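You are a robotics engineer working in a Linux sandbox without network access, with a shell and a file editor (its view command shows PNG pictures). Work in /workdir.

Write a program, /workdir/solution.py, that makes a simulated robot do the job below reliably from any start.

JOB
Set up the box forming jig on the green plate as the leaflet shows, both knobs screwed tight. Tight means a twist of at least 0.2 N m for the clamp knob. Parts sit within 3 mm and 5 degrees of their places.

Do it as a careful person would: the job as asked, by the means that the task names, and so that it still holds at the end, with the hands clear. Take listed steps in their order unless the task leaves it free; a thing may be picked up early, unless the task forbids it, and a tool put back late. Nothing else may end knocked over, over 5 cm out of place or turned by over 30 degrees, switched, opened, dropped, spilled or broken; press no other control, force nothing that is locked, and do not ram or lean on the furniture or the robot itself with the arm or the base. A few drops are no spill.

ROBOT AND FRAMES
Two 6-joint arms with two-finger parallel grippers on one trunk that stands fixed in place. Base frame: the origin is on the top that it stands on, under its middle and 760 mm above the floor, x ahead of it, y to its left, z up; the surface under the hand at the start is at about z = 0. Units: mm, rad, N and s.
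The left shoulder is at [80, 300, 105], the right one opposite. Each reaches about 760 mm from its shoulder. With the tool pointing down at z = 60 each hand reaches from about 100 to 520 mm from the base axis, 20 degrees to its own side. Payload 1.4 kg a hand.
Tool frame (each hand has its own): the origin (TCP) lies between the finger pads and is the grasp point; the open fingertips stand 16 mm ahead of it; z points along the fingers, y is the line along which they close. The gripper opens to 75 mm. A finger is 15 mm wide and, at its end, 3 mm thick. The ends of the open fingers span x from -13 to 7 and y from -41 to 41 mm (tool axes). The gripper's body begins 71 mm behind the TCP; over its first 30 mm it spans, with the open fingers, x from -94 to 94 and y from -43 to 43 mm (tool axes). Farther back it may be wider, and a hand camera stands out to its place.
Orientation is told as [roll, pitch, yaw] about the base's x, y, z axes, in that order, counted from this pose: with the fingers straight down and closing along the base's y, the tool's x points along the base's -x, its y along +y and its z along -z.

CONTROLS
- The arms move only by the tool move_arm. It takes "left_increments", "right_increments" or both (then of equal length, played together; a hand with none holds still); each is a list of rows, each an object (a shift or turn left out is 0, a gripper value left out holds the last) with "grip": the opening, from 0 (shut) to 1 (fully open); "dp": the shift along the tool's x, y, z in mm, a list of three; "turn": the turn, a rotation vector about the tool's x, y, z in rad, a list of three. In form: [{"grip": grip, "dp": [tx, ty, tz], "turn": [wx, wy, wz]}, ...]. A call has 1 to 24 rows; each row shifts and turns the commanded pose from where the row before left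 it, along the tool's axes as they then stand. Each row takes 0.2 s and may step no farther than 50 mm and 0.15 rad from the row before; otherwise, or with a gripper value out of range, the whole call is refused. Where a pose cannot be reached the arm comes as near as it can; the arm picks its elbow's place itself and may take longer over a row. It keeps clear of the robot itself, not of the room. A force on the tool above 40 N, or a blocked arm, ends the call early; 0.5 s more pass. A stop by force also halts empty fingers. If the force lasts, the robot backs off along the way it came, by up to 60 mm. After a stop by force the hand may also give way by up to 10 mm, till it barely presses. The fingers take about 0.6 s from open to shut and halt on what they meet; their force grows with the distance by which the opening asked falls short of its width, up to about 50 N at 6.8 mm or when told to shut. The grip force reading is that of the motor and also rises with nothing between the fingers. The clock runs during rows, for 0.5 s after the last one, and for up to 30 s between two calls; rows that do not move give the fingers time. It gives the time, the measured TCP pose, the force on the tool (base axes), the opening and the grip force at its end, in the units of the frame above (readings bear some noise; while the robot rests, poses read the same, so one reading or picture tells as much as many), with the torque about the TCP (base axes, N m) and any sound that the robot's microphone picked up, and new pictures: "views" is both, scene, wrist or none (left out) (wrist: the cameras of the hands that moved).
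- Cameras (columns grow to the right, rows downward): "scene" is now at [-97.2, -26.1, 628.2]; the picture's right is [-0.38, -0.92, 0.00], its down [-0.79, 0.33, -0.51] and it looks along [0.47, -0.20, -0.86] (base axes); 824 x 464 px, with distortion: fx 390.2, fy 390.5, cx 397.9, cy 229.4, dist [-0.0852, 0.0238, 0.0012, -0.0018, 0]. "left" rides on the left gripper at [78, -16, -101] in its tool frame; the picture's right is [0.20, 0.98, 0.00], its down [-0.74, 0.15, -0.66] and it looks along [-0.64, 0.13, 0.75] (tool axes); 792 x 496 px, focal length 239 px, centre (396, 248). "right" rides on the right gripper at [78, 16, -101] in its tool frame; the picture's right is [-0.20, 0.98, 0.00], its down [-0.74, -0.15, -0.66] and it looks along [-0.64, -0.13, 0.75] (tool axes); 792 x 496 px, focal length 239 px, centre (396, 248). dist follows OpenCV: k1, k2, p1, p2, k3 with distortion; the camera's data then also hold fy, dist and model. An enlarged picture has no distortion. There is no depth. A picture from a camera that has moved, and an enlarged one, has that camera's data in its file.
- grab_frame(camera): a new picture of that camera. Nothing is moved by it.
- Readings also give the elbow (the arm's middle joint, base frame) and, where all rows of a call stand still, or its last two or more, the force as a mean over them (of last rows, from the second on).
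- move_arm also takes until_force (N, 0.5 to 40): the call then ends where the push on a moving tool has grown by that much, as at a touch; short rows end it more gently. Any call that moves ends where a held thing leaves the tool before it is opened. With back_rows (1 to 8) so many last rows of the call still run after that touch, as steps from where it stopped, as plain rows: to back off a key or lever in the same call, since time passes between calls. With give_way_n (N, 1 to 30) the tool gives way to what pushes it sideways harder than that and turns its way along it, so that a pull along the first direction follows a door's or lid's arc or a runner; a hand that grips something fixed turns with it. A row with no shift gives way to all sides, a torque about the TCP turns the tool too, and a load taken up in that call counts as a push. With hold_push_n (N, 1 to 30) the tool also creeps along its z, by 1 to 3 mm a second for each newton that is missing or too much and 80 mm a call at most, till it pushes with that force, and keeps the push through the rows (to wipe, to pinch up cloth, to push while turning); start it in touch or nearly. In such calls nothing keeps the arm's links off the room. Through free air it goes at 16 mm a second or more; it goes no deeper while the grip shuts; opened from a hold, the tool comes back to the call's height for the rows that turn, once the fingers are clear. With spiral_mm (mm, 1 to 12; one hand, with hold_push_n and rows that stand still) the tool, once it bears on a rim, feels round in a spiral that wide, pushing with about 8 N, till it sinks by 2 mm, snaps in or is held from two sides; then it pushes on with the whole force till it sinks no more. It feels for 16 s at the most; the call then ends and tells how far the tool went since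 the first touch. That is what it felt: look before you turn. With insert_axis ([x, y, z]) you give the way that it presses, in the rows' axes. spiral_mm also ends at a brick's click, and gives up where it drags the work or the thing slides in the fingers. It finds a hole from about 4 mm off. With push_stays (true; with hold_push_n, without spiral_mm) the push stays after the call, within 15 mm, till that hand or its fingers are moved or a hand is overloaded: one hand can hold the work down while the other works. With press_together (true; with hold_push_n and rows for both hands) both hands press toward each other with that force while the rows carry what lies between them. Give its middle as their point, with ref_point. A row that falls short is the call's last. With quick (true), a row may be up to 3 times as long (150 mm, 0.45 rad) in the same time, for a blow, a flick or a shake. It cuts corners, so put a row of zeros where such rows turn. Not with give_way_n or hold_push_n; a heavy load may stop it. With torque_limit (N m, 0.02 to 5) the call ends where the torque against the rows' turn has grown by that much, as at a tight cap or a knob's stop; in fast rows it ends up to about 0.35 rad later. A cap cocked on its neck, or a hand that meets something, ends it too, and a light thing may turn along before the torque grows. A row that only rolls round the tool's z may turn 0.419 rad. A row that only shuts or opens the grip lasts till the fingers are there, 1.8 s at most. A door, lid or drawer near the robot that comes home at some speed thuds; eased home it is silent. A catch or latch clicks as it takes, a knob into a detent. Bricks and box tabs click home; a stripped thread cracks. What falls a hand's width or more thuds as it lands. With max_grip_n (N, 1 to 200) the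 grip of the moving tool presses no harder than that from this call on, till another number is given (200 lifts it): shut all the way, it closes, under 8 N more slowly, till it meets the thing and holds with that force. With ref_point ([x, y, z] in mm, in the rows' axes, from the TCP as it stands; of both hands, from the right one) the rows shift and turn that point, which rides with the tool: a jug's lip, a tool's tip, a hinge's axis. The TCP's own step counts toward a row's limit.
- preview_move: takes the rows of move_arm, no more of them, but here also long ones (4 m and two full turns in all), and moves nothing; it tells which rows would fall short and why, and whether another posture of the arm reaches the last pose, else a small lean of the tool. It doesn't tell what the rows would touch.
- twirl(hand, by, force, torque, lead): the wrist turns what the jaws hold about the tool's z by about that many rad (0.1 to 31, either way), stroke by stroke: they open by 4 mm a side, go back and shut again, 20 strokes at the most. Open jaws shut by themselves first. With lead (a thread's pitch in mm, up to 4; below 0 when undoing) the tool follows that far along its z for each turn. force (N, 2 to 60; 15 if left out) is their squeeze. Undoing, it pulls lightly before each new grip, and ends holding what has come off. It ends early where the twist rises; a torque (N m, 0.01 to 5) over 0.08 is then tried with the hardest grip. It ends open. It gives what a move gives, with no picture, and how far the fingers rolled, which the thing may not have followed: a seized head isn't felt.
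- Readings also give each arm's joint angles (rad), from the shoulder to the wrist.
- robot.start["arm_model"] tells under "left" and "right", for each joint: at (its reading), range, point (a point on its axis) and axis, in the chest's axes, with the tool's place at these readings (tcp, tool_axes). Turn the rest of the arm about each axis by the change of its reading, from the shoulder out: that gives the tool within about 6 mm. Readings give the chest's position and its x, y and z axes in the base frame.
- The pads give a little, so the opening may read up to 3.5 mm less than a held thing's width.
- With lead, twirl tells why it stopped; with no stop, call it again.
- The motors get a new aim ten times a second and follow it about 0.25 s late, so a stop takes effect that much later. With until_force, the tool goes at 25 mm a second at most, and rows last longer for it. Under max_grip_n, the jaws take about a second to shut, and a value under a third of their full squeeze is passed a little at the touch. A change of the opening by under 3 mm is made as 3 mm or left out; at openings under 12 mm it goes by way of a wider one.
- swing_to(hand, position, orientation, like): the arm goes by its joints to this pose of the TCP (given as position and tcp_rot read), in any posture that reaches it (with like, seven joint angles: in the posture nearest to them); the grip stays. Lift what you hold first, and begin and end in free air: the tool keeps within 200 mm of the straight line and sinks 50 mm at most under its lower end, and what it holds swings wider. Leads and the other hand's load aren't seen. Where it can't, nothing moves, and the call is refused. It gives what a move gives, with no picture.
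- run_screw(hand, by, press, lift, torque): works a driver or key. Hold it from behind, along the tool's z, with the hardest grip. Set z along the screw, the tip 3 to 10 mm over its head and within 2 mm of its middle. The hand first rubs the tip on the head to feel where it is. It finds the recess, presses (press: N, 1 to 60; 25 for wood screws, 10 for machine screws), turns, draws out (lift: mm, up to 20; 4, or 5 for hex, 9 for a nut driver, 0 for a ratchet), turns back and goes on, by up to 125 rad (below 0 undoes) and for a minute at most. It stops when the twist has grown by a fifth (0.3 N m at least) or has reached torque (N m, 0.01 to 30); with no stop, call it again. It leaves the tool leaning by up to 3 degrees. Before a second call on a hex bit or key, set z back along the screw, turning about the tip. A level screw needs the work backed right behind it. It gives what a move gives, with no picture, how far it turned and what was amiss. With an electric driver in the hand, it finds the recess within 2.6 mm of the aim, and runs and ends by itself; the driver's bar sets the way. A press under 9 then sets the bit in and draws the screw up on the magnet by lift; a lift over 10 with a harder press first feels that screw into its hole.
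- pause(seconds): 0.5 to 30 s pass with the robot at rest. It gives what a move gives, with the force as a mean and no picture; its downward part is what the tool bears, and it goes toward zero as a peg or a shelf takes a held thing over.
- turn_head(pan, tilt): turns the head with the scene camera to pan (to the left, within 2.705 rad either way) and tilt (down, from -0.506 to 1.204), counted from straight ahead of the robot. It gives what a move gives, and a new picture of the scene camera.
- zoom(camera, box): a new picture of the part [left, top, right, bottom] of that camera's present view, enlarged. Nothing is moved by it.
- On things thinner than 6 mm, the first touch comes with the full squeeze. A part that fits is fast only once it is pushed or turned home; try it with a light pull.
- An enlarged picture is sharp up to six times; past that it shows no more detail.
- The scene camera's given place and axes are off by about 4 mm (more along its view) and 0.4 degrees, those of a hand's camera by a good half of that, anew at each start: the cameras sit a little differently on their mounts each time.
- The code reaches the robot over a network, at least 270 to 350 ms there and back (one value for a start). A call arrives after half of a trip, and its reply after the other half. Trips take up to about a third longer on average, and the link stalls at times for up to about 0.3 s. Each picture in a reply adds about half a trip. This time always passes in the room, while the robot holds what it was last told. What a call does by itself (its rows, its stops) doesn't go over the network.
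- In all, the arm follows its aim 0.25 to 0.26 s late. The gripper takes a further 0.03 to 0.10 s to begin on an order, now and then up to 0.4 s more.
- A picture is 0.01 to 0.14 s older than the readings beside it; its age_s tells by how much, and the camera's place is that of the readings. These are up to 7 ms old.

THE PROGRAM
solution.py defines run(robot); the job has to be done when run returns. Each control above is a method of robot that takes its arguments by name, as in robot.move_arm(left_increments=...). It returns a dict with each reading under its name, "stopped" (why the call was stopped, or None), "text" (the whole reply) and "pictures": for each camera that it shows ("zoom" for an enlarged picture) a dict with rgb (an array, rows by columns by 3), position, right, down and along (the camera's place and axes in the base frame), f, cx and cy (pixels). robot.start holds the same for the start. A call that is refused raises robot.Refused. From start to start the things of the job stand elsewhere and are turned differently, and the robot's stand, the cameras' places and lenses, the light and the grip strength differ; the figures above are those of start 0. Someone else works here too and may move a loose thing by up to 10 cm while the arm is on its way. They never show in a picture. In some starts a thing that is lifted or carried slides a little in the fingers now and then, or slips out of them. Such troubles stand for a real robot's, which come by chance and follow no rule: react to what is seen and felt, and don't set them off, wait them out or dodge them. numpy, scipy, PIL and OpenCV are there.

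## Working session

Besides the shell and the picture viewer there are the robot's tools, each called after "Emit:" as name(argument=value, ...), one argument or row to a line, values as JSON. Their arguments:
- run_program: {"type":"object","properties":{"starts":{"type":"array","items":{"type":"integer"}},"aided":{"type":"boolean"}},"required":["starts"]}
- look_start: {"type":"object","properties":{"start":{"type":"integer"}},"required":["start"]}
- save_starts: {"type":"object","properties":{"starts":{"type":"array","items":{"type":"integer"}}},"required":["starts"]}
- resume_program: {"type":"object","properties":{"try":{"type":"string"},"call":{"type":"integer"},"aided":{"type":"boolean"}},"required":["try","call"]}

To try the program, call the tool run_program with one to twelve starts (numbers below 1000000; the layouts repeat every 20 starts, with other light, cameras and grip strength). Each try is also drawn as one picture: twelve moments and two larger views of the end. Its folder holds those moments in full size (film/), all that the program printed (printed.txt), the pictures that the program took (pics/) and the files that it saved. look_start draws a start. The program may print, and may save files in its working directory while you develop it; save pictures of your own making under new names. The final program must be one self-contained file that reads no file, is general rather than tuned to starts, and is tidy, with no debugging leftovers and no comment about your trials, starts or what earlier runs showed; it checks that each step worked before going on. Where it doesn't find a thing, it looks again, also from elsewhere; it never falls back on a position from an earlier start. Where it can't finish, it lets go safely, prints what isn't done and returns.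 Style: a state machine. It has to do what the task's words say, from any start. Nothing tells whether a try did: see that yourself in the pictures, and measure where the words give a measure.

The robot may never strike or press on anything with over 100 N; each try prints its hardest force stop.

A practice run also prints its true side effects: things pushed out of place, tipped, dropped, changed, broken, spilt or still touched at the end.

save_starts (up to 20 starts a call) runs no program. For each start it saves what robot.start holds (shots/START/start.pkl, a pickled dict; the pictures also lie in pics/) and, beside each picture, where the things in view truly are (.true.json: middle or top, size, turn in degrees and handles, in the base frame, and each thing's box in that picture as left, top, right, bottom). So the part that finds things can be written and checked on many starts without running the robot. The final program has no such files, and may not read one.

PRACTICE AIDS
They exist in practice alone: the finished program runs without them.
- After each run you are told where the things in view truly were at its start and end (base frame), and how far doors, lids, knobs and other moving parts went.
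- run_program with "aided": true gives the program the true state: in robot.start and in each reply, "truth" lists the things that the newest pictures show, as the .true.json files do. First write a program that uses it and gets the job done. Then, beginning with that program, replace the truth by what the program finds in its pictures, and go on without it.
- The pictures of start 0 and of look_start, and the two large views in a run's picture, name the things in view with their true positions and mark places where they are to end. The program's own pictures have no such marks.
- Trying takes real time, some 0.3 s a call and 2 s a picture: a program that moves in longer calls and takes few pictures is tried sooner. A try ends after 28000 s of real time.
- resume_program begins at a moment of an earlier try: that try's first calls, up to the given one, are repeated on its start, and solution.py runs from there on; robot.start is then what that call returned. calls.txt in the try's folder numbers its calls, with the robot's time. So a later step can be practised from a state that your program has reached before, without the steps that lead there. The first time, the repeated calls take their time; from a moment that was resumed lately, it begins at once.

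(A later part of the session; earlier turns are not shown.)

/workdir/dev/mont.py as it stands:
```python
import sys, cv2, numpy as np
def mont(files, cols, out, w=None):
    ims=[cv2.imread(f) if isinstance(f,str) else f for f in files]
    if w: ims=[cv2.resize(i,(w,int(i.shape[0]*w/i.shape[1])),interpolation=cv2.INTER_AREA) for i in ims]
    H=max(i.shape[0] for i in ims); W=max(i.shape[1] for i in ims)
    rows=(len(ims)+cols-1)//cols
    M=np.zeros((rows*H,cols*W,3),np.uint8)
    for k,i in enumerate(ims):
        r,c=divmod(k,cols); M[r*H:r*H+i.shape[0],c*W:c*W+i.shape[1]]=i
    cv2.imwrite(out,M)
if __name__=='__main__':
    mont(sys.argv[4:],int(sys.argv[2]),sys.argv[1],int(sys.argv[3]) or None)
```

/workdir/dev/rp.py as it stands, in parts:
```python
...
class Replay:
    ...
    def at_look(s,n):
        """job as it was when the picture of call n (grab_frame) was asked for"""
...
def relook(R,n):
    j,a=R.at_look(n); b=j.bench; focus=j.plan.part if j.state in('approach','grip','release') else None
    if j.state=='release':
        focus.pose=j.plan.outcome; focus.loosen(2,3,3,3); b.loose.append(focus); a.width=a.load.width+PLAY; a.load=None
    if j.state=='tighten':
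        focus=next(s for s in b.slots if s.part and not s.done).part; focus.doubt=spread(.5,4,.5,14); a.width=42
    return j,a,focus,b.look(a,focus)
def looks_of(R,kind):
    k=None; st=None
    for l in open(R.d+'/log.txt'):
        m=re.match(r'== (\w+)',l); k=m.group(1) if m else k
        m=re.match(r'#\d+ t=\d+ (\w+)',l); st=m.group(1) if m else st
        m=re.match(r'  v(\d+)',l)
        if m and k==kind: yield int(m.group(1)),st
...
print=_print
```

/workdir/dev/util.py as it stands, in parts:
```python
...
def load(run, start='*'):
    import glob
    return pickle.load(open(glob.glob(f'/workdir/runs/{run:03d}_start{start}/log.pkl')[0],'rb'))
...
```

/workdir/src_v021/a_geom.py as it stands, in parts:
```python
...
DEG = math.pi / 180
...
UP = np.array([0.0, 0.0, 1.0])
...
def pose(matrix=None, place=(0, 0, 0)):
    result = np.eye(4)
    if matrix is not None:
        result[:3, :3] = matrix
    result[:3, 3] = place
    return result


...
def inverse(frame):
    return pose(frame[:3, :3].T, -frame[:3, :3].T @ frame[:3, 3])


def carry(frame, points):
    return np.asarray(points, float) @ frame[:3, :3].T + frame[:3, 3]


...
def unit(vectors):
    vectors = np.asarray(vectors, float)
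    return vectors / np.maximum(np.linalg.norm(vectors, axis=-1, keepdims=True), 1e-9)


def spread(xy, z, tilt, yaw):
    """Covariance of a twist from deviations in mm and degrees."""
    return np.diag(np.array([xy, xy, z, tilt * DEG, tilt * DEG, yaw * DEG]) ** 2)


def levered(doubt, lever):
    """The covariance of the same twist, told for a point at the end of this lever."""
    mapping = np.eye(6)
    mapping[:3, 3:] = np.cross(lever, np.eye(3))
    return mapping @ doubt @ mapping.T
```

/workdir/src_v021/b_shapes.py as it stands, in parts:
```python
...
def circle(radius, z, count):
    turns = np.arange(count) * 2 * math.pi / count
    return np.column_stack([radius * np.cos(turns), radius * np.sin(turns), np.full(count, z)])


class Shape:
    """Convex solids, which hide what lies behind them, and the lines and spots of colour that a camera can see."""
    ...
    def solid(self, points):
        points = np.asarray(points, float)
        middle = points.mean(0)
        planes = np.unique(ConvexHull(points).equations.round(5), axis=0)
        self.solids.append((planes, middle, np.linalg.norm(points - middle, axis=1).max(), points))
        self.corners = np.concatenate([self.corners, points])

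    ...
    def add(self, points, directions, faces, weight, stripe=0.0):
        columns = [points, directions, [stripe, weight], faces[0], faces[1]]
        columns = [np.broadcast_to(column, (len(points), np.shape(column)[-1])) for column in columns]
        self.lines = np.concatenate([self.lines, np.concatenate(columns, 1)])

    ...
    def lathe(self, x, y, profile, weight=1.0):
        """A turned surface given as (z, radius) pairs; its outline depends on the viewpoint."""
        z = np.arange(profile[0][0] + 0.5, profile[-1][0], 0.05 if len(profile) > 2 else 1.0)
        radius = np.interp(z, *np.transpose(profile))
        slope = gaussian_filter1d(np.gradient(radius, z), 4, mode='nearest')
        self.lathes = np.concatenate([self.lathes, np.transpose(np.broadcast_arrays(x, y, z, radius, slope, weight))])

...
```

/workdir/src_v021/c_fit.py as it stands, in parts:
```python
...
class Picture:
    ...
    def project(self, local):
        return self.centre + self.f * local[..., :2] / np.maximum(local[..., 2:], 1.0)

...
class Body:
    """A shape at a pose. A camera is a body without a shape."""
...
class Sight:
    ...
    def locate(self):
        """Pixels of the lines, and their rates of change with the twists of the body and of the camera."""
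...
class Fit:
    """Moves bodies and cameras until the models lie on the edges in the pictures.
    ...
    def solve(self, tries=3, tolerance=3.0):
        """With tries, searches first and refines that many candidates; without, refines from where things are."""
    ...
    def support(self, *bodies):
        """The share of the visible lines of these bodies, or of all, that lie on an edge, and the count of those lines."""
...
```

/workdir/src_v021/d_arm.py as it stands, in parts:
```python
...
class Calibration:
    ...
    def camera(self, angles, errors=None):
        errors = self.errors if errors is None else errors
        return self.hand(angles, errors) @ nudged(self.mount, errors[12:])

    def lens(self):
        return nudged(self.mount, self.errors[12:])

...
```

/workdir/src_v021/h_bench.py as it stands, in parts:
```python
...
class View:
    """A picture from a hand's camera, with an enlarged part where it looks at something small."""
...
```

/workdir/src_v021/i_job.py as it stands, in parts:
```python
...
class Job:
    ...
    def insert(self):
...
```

View /workdir/out/a.png

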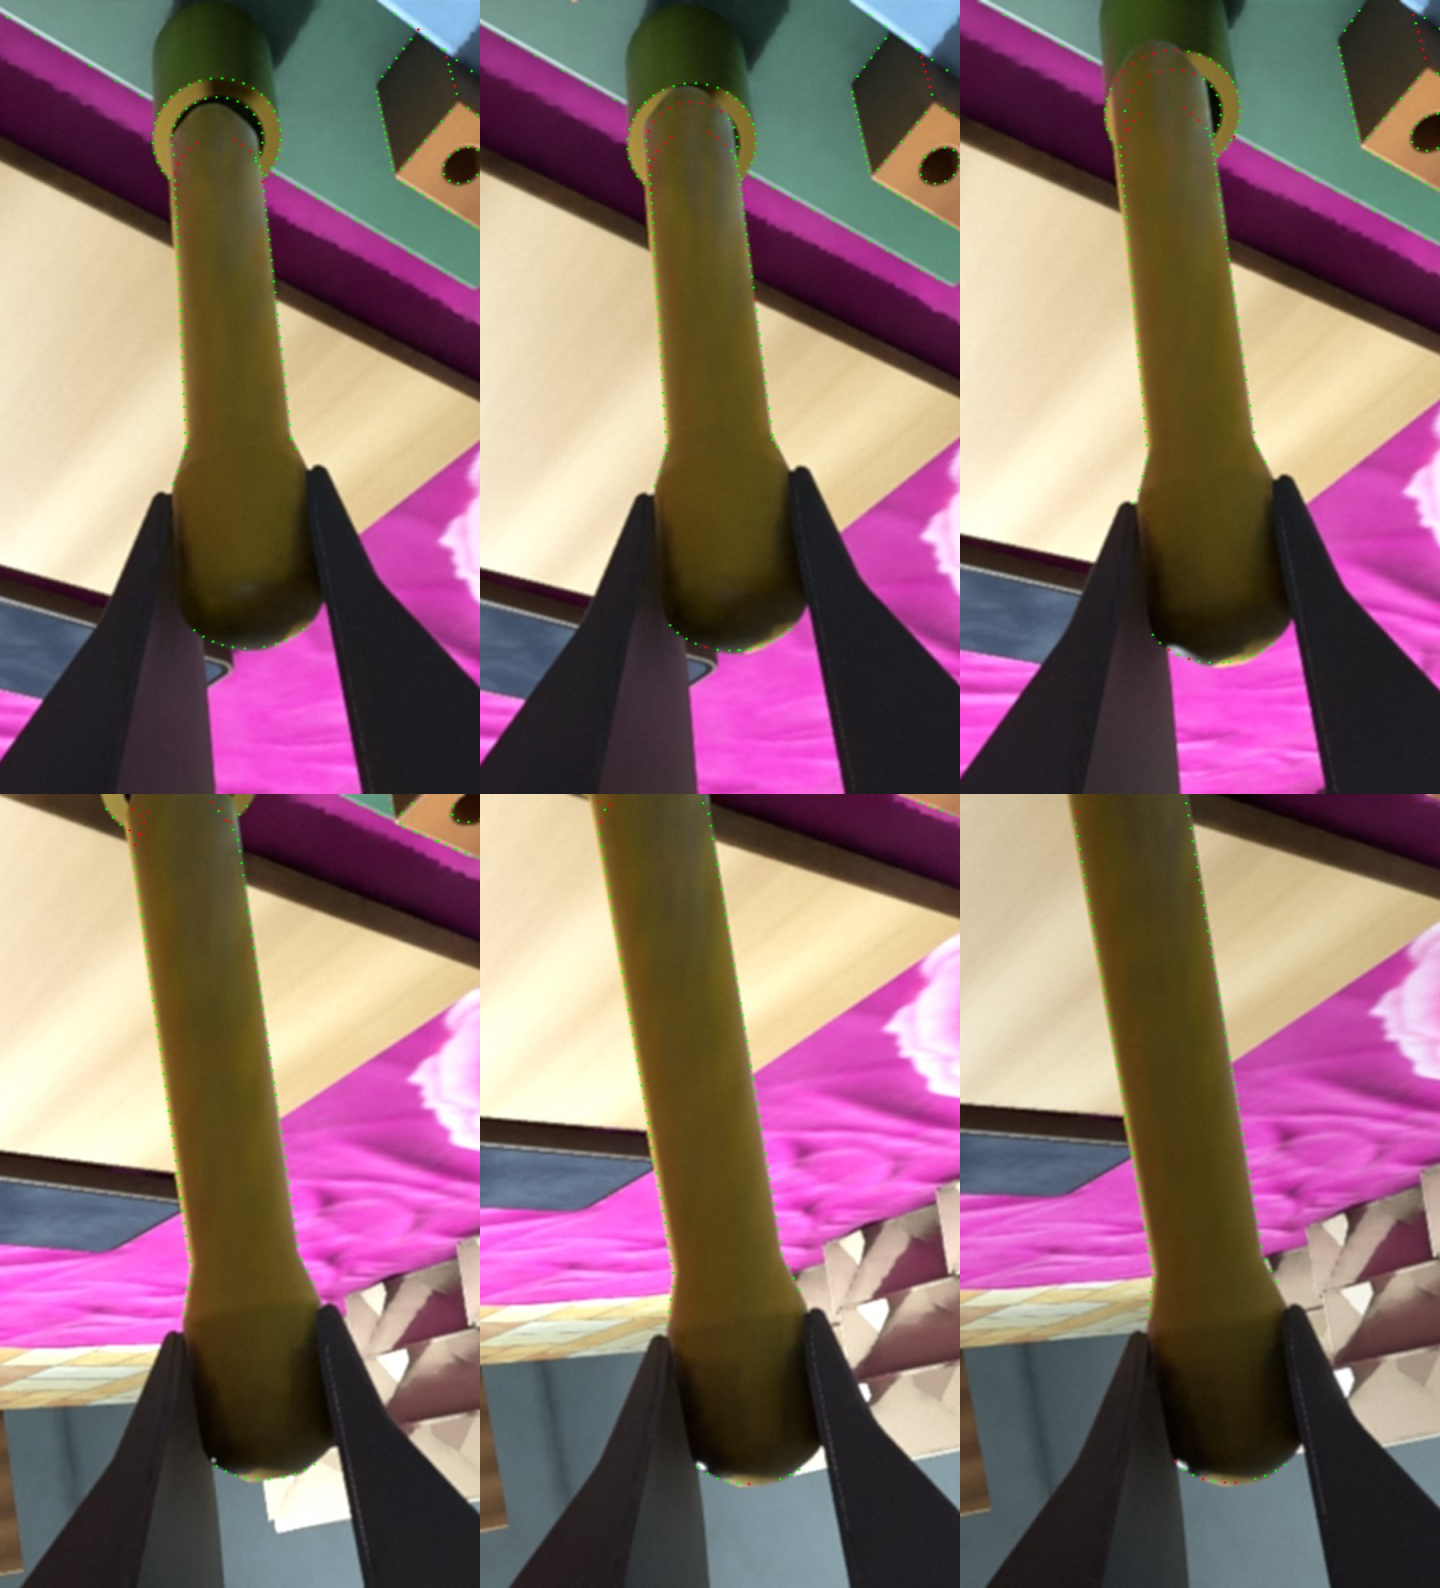

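```bash
cd /workdir; sed -n 1,135p src/b_shapes.py; python - <<'E'
import sys,cv2
sys.path.insert(0,'dev')
from mont import mont
d='runs/021_start78/'
ims=[cv2.imread(d+'v%03dz.jpg'%n) for n in (622,593)]
ims=[cv2.resize(i,None,fx=0.9,fy=0.9,interpolation=cv2.INTER_AREA) for i in ims]
mont(ims,1,'out/a.png')
E
```

```text
# ---------------------------------------------------------------- models of the things

# For each colour, one or more ranges of hue (degrees), saturation and the logarithm of brightness.
ANY = (-180, 540)
COLOURS = {'green': [((115, 170), (0.15, 0.6), (3.3, 5.4))],
           'orange': [((10, 28), (0.3, 0.9), (3.2, 5.6))],
           'blue': [((190, 222), (0.15, 0.55), (4.7, 5.6))],
           'red': [((-9, 9), (0.4, 1), (3.7, 5.6))],
           'yellow': [((35, 56), (0.5, 1), (3.5, 5.6))],
           'bright': [(ANY, (0, 0.13), (4.6, 5.6))],
           'paper': [(ANY, (0, 0.2), (4.85, 5.6))],
           'dark': [(ANY, (0, 0.17), (0, 4.5)), (ANY, (0, 0.36), (0, 3.8))],
           'hole': [(ANY, (0, 1), (0, 4.2))]}


def lattice(x, y, z):
    return np.stack(np.meshgrid(x, y, z), -1).reshape(-1, 3).astype(float)


def circle(radius, z, count):
    turns = np.arange(count) * 2 * math.pi / count
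    return np.column_stack([radius * np.cos(turns), radius * np.sin(turns), np.full(count, z)])


class Shape:
    """Convex solids, which hide what lies behind them, and the lines and spots of colour that a camera can see."""
    sunk = -np.inf

    def __init__(self):
        self.solids, self.corners, self.lathes = [], np.zeros((0, 3)), np.zeros((0, 6))
        self.lines, self.spots = np.zeros((0, 14)), np.zeros((0, 7))

    def solid(self, points):
        points = np.asarray(points, float)
        middle = points.mean(0)
        planes = np.unique(ConvexHull(points).equations.round(5), axis=0)
        self.solids.append((planes, middle, np.linalg.norm(points - middle, axis=1).max(), points))
        self.corners = np.concatenate([self.corners, points])

    def box(self, x, y, z):
        self.solid([(a, b, c) for a in x for b in y for c in z])

    def post(self, x, y, radius, z):
        self.solid(np.concatenate([circle(radius, height, 12) + [x, y, 0] for height in z]))

    def add(self, points, directions, faces, weight, stripe=0.0):
        columns = [points, directions, [stripe, weight], faces[0], faces[1]]
        columns = [np.broadcast_to(column, (len(points), np.shape(column)[-1])) for column in columns]
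        self.lines = np.concatenate([self.lines, np.concatenate(columns, 1)])

    def line(self, start, end, faces, weight=1.0, stripe=0.0, pitch=3.0):
        start, end = np.asarray(start, float), np.asarray(end, float)
        count = max(2, round(length(end - start) / pitch))
        shares = (np.arange(count) + 1.0) / (count + 1)
        self.add(start + shares[:, None] * (end - start), unit(end - start), faces, weight, stripe)

    def ring(self, x, y, z, radius, facing=1, weight=1.0, wall=False, pitch=2.0):
        out = circle(1, 0, max(12, round(2 * math.pi * radius / pitch)))
        self.add([x, y, z] + radius * out, np.cross(UP, out), (UP * facing, out if wall else UP * facing), weight)

    def prism(self, outline, low, high, weights=(1.0, 1.0, 1.0), pitch=3.0):
        """The top, upright and bottom edges of an outline that runs anticlockwise."""
        outline = [np.array([x, y, 0.0]) for x, y in outline]
        sides = [unit(np.cross(b - a, UP)) for a, b in zip(outline, outline[1:] + outline[:1])]
        for i, (a, b) in enumerate(zip(outline, outline[1:] + outline[:1])):
            edges = ((a + UP * high, b + UP * high, UP), (a + UP * low, a + UP * high, sides[i - 1]),
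                     (a + UP * low, b + UP * low, -UP))
            for (start, end, other), weight in zip(edges, weights):
                if weight:
                    self.line(start, end, (sides[i], other), weight, pitch=pitch)

    def lathe(self, x, y, profile, weight=1.0):
        """A turned surface given as (z, radius) pairs; its outline depends on the viewpoint."""
        z = np.arange(profile[0][0] + 0.5, profile[-1][0], 0.05 if len(profile) > 2 else 1.0)
        radius = np.interp(z, *np.transpose(profile))
        slope = gaussian_filter1d(np.gradient(radius, z), 4, mode='nearest')
        self.lathes = np.concatenate([self.lathes, np.transpose(np.broadcast_arrays(x, y, z, radius, slope, weight))])

    def paint(self, colour, points, normals):
        points = np.asarray(points, float)
        columns = [points, np.broadcast_to(normals, points.shape), np.full((len(points), 1), list(COLOURS).index(colour))]
        self.spots = np.concatenate([self.spots, np.concatenate(columns, 1)])

    def paint_round(self, colour, radius, heights):
        points = np.concatenate([circle(radius, z, 10) for z in heights])
        self.paint(colour, points, unit(points * [1, 1, 0]))

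    def points(self):
        return np.concatenate([self.corners, self.lines[::3, :3]])

    def outermost(self):
        return self.corners[ConvexHull(self.corners).vertices]

    def colour(self):
        return np.bincount(self.spots[:, 6].astype(int)).argmax()

    def join(self, other, frame):
        """Adds another shape at this pose, which must be upright if that shape has turned surfaces."""
        for _, _, _, points in other.solids:
            self.solid(carry(frame, points))
        lines, spots, lathes = other.lines.copy(), other.spots.copy(), other.lathes.copy()
        for table, vectors in ((lines, (3, 8, 11)), (spots, (3,)), (lathes, ())):
            table[:, :3] = carry(frame, table[:, :3])
            for i in vectors:
                table[:, i:i + 3] = table[:, i:i + 3] @ frame[:3, :3].T
        self.lines, self.spots = np.concatenate([self.lines, lines]), np.concatenate([self.spots, spots])
        self.lathes = np.concatenate([self.lathes, lathes])

    def lines_from(self, eye):
        """Rows of point, direction, stripe width and weight of the lines that face the eye."""
        toward = unit(eye - self.lines[:, :3])
        facing = np.maximum((toward * self.lines[:, 8:11]).sum(1), (toward * self.lines[:, 11:14]).sum(1))
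        result = [self.lines[facing > 0.08, :8]]
        x, y, z, radius, slope, weight = self.lathes.T
        cosine = (radius + slope * (eye[2] - z)) / np.maximum(np.hypot(eye[0] - x, eye[1] - y), 1e-6)
        for side in (-1, 1) if len(z) else ():
            turn = np.arctan2(eye[1] - y, eye[0] - x) + side * np.arccos(np.clip(cosine, -1, 1))
            out = np.stack([np.cos(turn), np.sin(turn), 0 * turn], 1)
            points = np.stack([x, y, z], 1) + radius[:, None] * out
            way = unit(np.cross(out - slope[:, None] * UP, eye - points))
            rows = np.column_stack([points, way, 0 * z, weight])[np.abs(cosine) < 1]
            run = np.cumsum(np.linalg.norm(np.cross(np.diff(rows[:, :3], axis=0), unit(eye)), axis=1))
            result.append(rows[1:][np.diff(run // 1.5, prepend=-1) > 0])
        return np.concatenate(result)


def rectangle(x, y):
    return [(-x, -y), (x, -y), (x, y), (-x, y)]


BOARD_TOP, PLATE_TOP, BLOCK_TOP, FENCE_TOP = 8.0, 8.0, 30.0, 24.0
PINS = [(a * x, b * y) for x, y in ((75, 65), (100, 40), (40, 71)) for a in (-1, 1) for b in (-1, 1)]
STUDS = [(0, -71), (0, 71)]
SOCKET = (123.6, 0)
```

View /workdir/out/a.png

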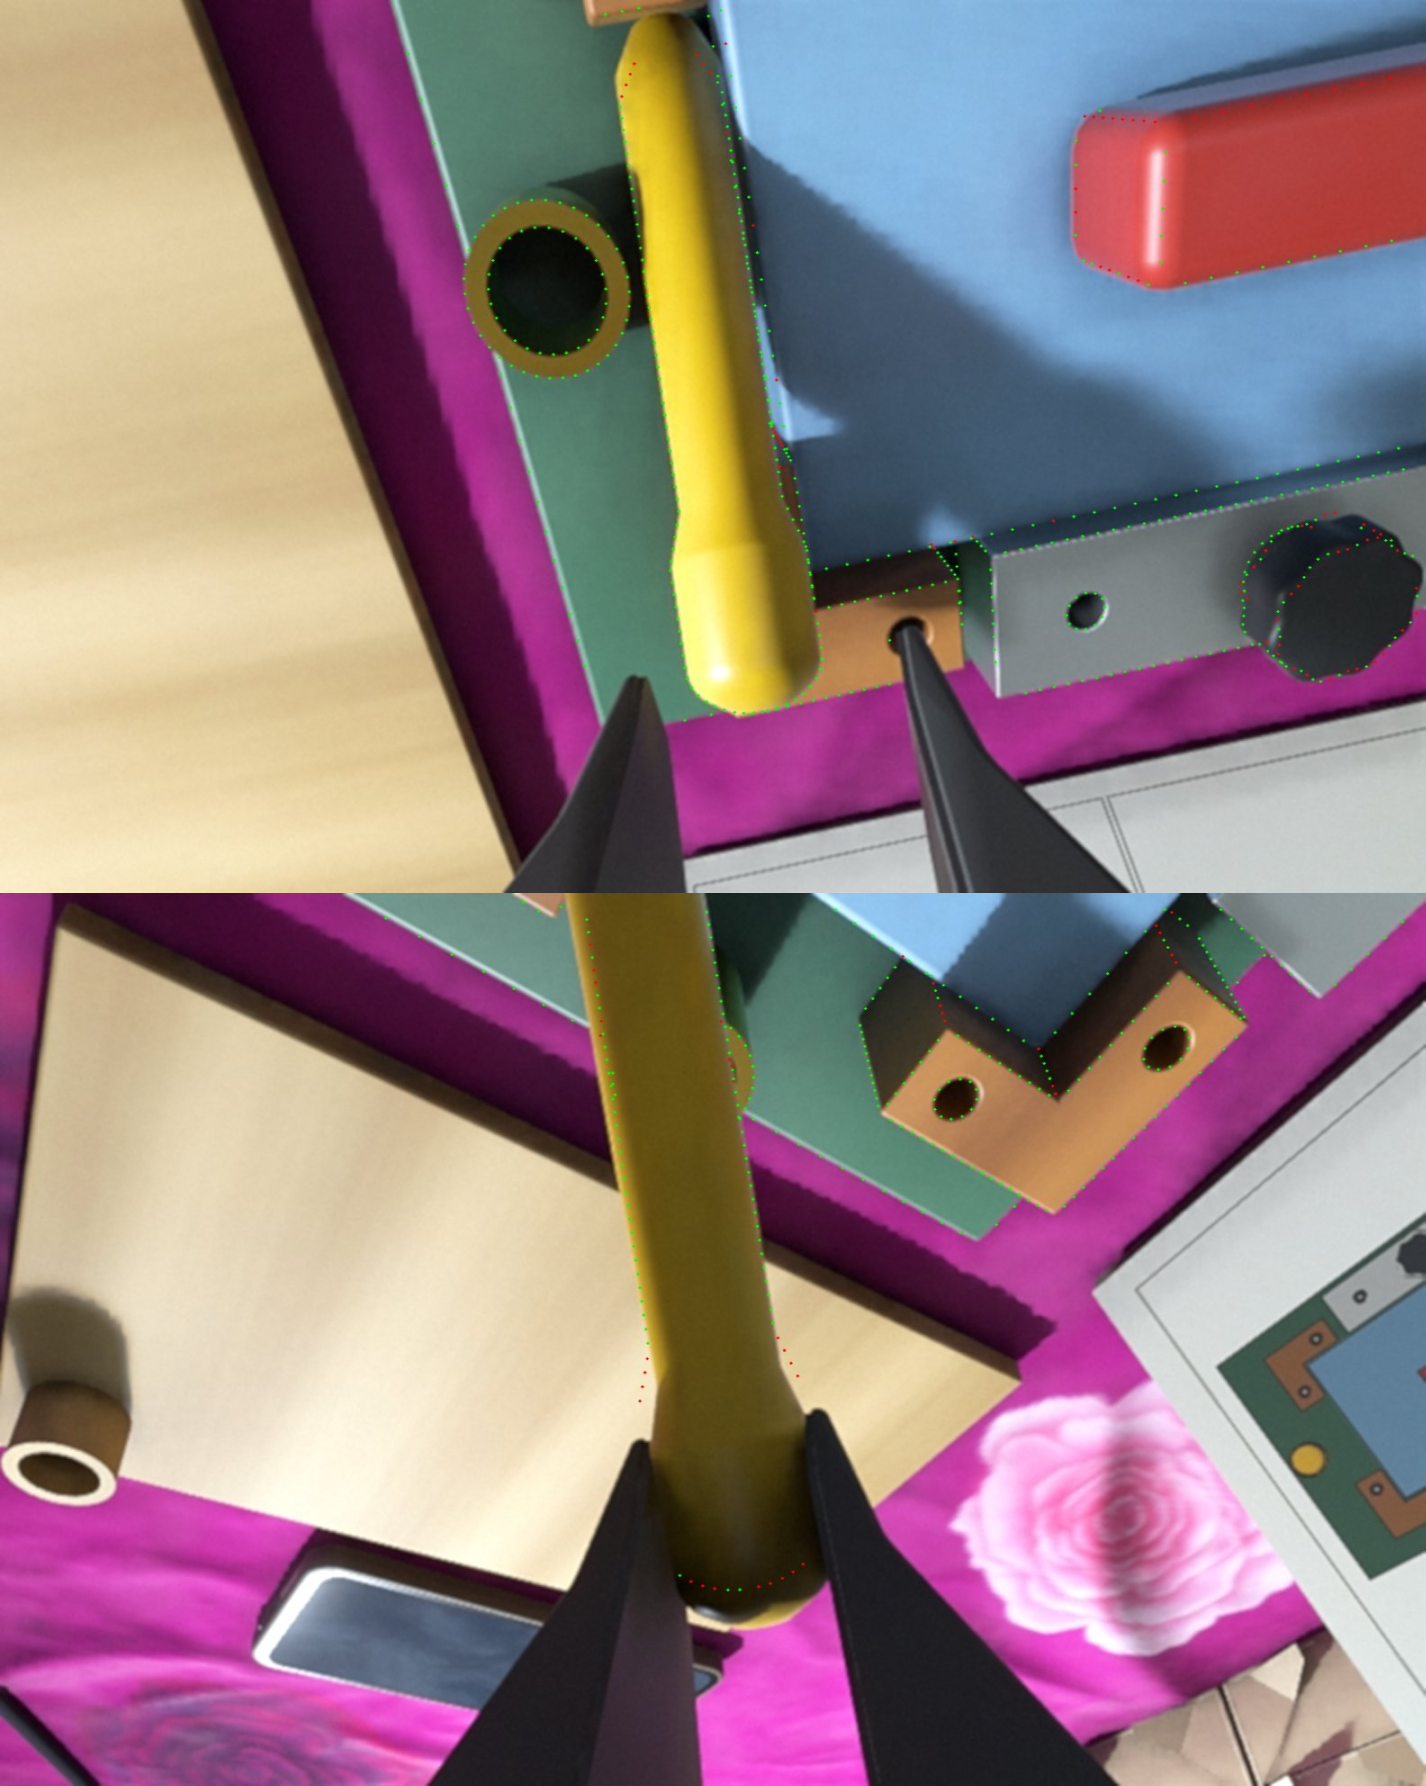

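```bash
cd /workdir; cat > /tmp/s1.py <<'E'
exec(open('/workdir/dev/rp.py').read())
def mk(rt,tap,w=2.0):
    shape=Shape(); shape.sunk=12.0
    shape.solid([*circle(rt-0.4, 0.3, 12), *circle(7.6, tap, 12), *circle(7.6, 78, 12)])
    shape.solid([*circle(10, 78, 12), *circle(10, 94, 12), *circle(5, 100, 12)])
    dome = [(94 + 7.7 * math.sin(turn), 10.5 * math.cos(turn)) for turn in np.linspace(0, math.pi / 2, 30)]
    shape.lathe(0, 0, [(0, rt), (tap, 8), (70, 8), (78, 10.5), *dome])
    out=circle(1,0,32)
    shape.add(rt*out,np.cross(UP,out),(-UP,unit(out*tap-UP*(8-rt))),w)
    return shape
data=[]
for run,ns in (('021_start78',(491,495,509,531,543)),('021_start61',None),('021_start68',None),('021_start92',None),('021_start97',None),('020_start65',None),('020_start74',None)):
    R=Replay(run)
    if ns is None: ns=[n for n,st in looks_of(R,'stick') if st=='aim'][:2]
    for n in ns:
        j,a=R.at_look(n); V=View(a,None)
        data.append((run,n,V.pictures[-1],Body(None,a.model.lens()),a.load.pose.copy(),a.load.taken.copy(),V.riders[:1]))
R=Replay('021_start78')
for n in (618,622):
    j,a,f,V=relook(R,n); data.append(('lying',n,V.pictures[-1],Body(None,V.camera.pose),f.pose.copy(),None,[]))
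res={}
for rt in (3,4,4.5,5,6):
  for tap in (6,8,10,12):
    sh=mk(rt,tap); tot=[]
    for run,n,pic,cam,p0,taken,riders in data:
        b=Body(sh,p0.copy())
        d=levered(np.diag(np.array([2.5,1.2,2.5,.7*DEG,3*DEG,1.2*DEG])**2),p0[:3,3]) if taken is not None else spread(3,3,3,3)
        fit=Fit([(pic,cam)],[b],{b:d},(),riders).solve()
        s=fit.sights[0]; m=s.lines[:,2]<16
        tot.append(((s.sure*s.weight)[m].sum()/max(s.weight[m].sum(),1),fit.support()[0]))
    tot=np.array(tot); print(rt,tap,'held tip %.2f all %.3f | lying tip %.2f all %.3f'%(*tot[:-2].mean(0),*tot[-2:].mean(0)),flush=True)
E
time python /tmp/s1.py
```

```text
3 6 held tip 0.76 all 0.793 | lying tip 0.60 all 0.706
3 8 held tip 0.74 all 0.782 | lying tip 0.50 all 0.670
3 10 held tip 0.72 all 0.769 | lying tip 0.42 all 0.644
3 12 held tip 0.57 all 0.716 | lying tip 0.40 all 0.631
4 6 held tip 0.74 all 0.788 | lying tip 0.55 all 0.686
4 8 held tip 0.75 all 0.782 | lying tip 0.48 all 0.663
4 10 held tip 0.67 all 0.756 | lying tip 0.43 all 0.638
4 12 held tip 0.59 all 0.726 | lying tip 0.42 all 0.639
4.5 6 held tip 0.76 all 0.790 | lying tip 0.54 all 0.679
4.5 8 held tip 0.76 all 0.785 | lying tip 0.50 all 0.667
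4.5 10 held tip 0.67 all 0.753 | lying tip 0.47 all 0.650
4.5 12 held tip 0.65 all 0.739 | lying tip 0.44 all 0.642
5 6 held tip 0.79 all 0.797 | lying tip 0.56 all 0.681
5 8 held tip 0.73 all 0.772 | lying tip 0.75 all 0.703
5 10 held tip 0.68 all 0.755 | lying tip 0.72 all 0.695
5 12 held tip 0.66 all 0.746 | lying tip 0.70 all 0.690
6 6 held tip 0.79 all 0.798 | lying tip 0.79 all 0.708
6 8 held tip 0.75 all 0.778 | lying tip 0.77 all 0.705
6 10 held tip 0.74 all 0.777 | lying tip 0.75 all 0.729
6 12 held tip 0.73 all 0.761 | lying tip 0.73 all 0.725
real	0m25.314s
user	0m47.908s
sys	0m0.245s
```

```bash
cd /workdir; python - <<'E'
import json,glob
for f in sorted(glob.glob('shots/0/pics/*scene*.true.json')):
    t=json.load(open(f))
    for x in (t if isinstance(t,list) else t.get('things',t)):
        if 'stick' in json.dumps(x) or 'socket' in json.dumps(x): print(x)
E
cat > /tmp/s2.py <<'E'
src=open('/tmp/s1.py').read().split('res={}')[0]; exec(src)
ims=[]
for rt,tap in ((5,6),(6,6),(6,10)):
    sh=mk(rt,tap)
    for run,n,pic,cam,p0,taken,riders in [data[i] for i in (0,3,5,9,-2,-1)]:
        b=Body(sh,p0.copy())
        d=levered(np.diag(np.array([2.5,1.2,2.5,.7*DEG,3*DEG,1.2*DEG])**2),p0[:3,3]) if taken is not None else spread(3,3,3,3)
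        fit=Fit([(pic,cam)],[b],{b:d},(),riders).solve()
        k=3; im=cv2.resize(pic.rgb[...,::-1],None,fx=k,fy=k,interpolation=cv2.INTER_CUBIC).copy()
        s=fit.sights[0]
        for p,u in zip(s.locate()[0],s.sure): cv2.circle(im,tuple((((p+.5)*k-.5)*16).round().astype(int)),20,(0,255,0) if u>.5 else (0,0,255),-1,cv2.LINE_AA,4)
        c=(pic.project(carry(inverse(cam.pose)@b.pose,np.array([0,0,8.])))*k).astype(int)
        im=cv2.copyMakeBorder(im,200,200,200,200,0)
        ims.append(im[c[1]+200-130:c[1]+200+130,c[0]+200-125:c[0]+200+125])
mont(ims,6,'/workdir/out/a.png')
E
python /tmp/s2.py
```

```text
{'name': 'creasing stick', 'centre': [213.0, -347.0, 59.0], 'size': [21.0, 21.0, 102.0], 'yaw': -90.0, 'tilt': 0, 'foot_top_z': [8.0, 110.0], 'box': [487, 172, 499, 206]}
```

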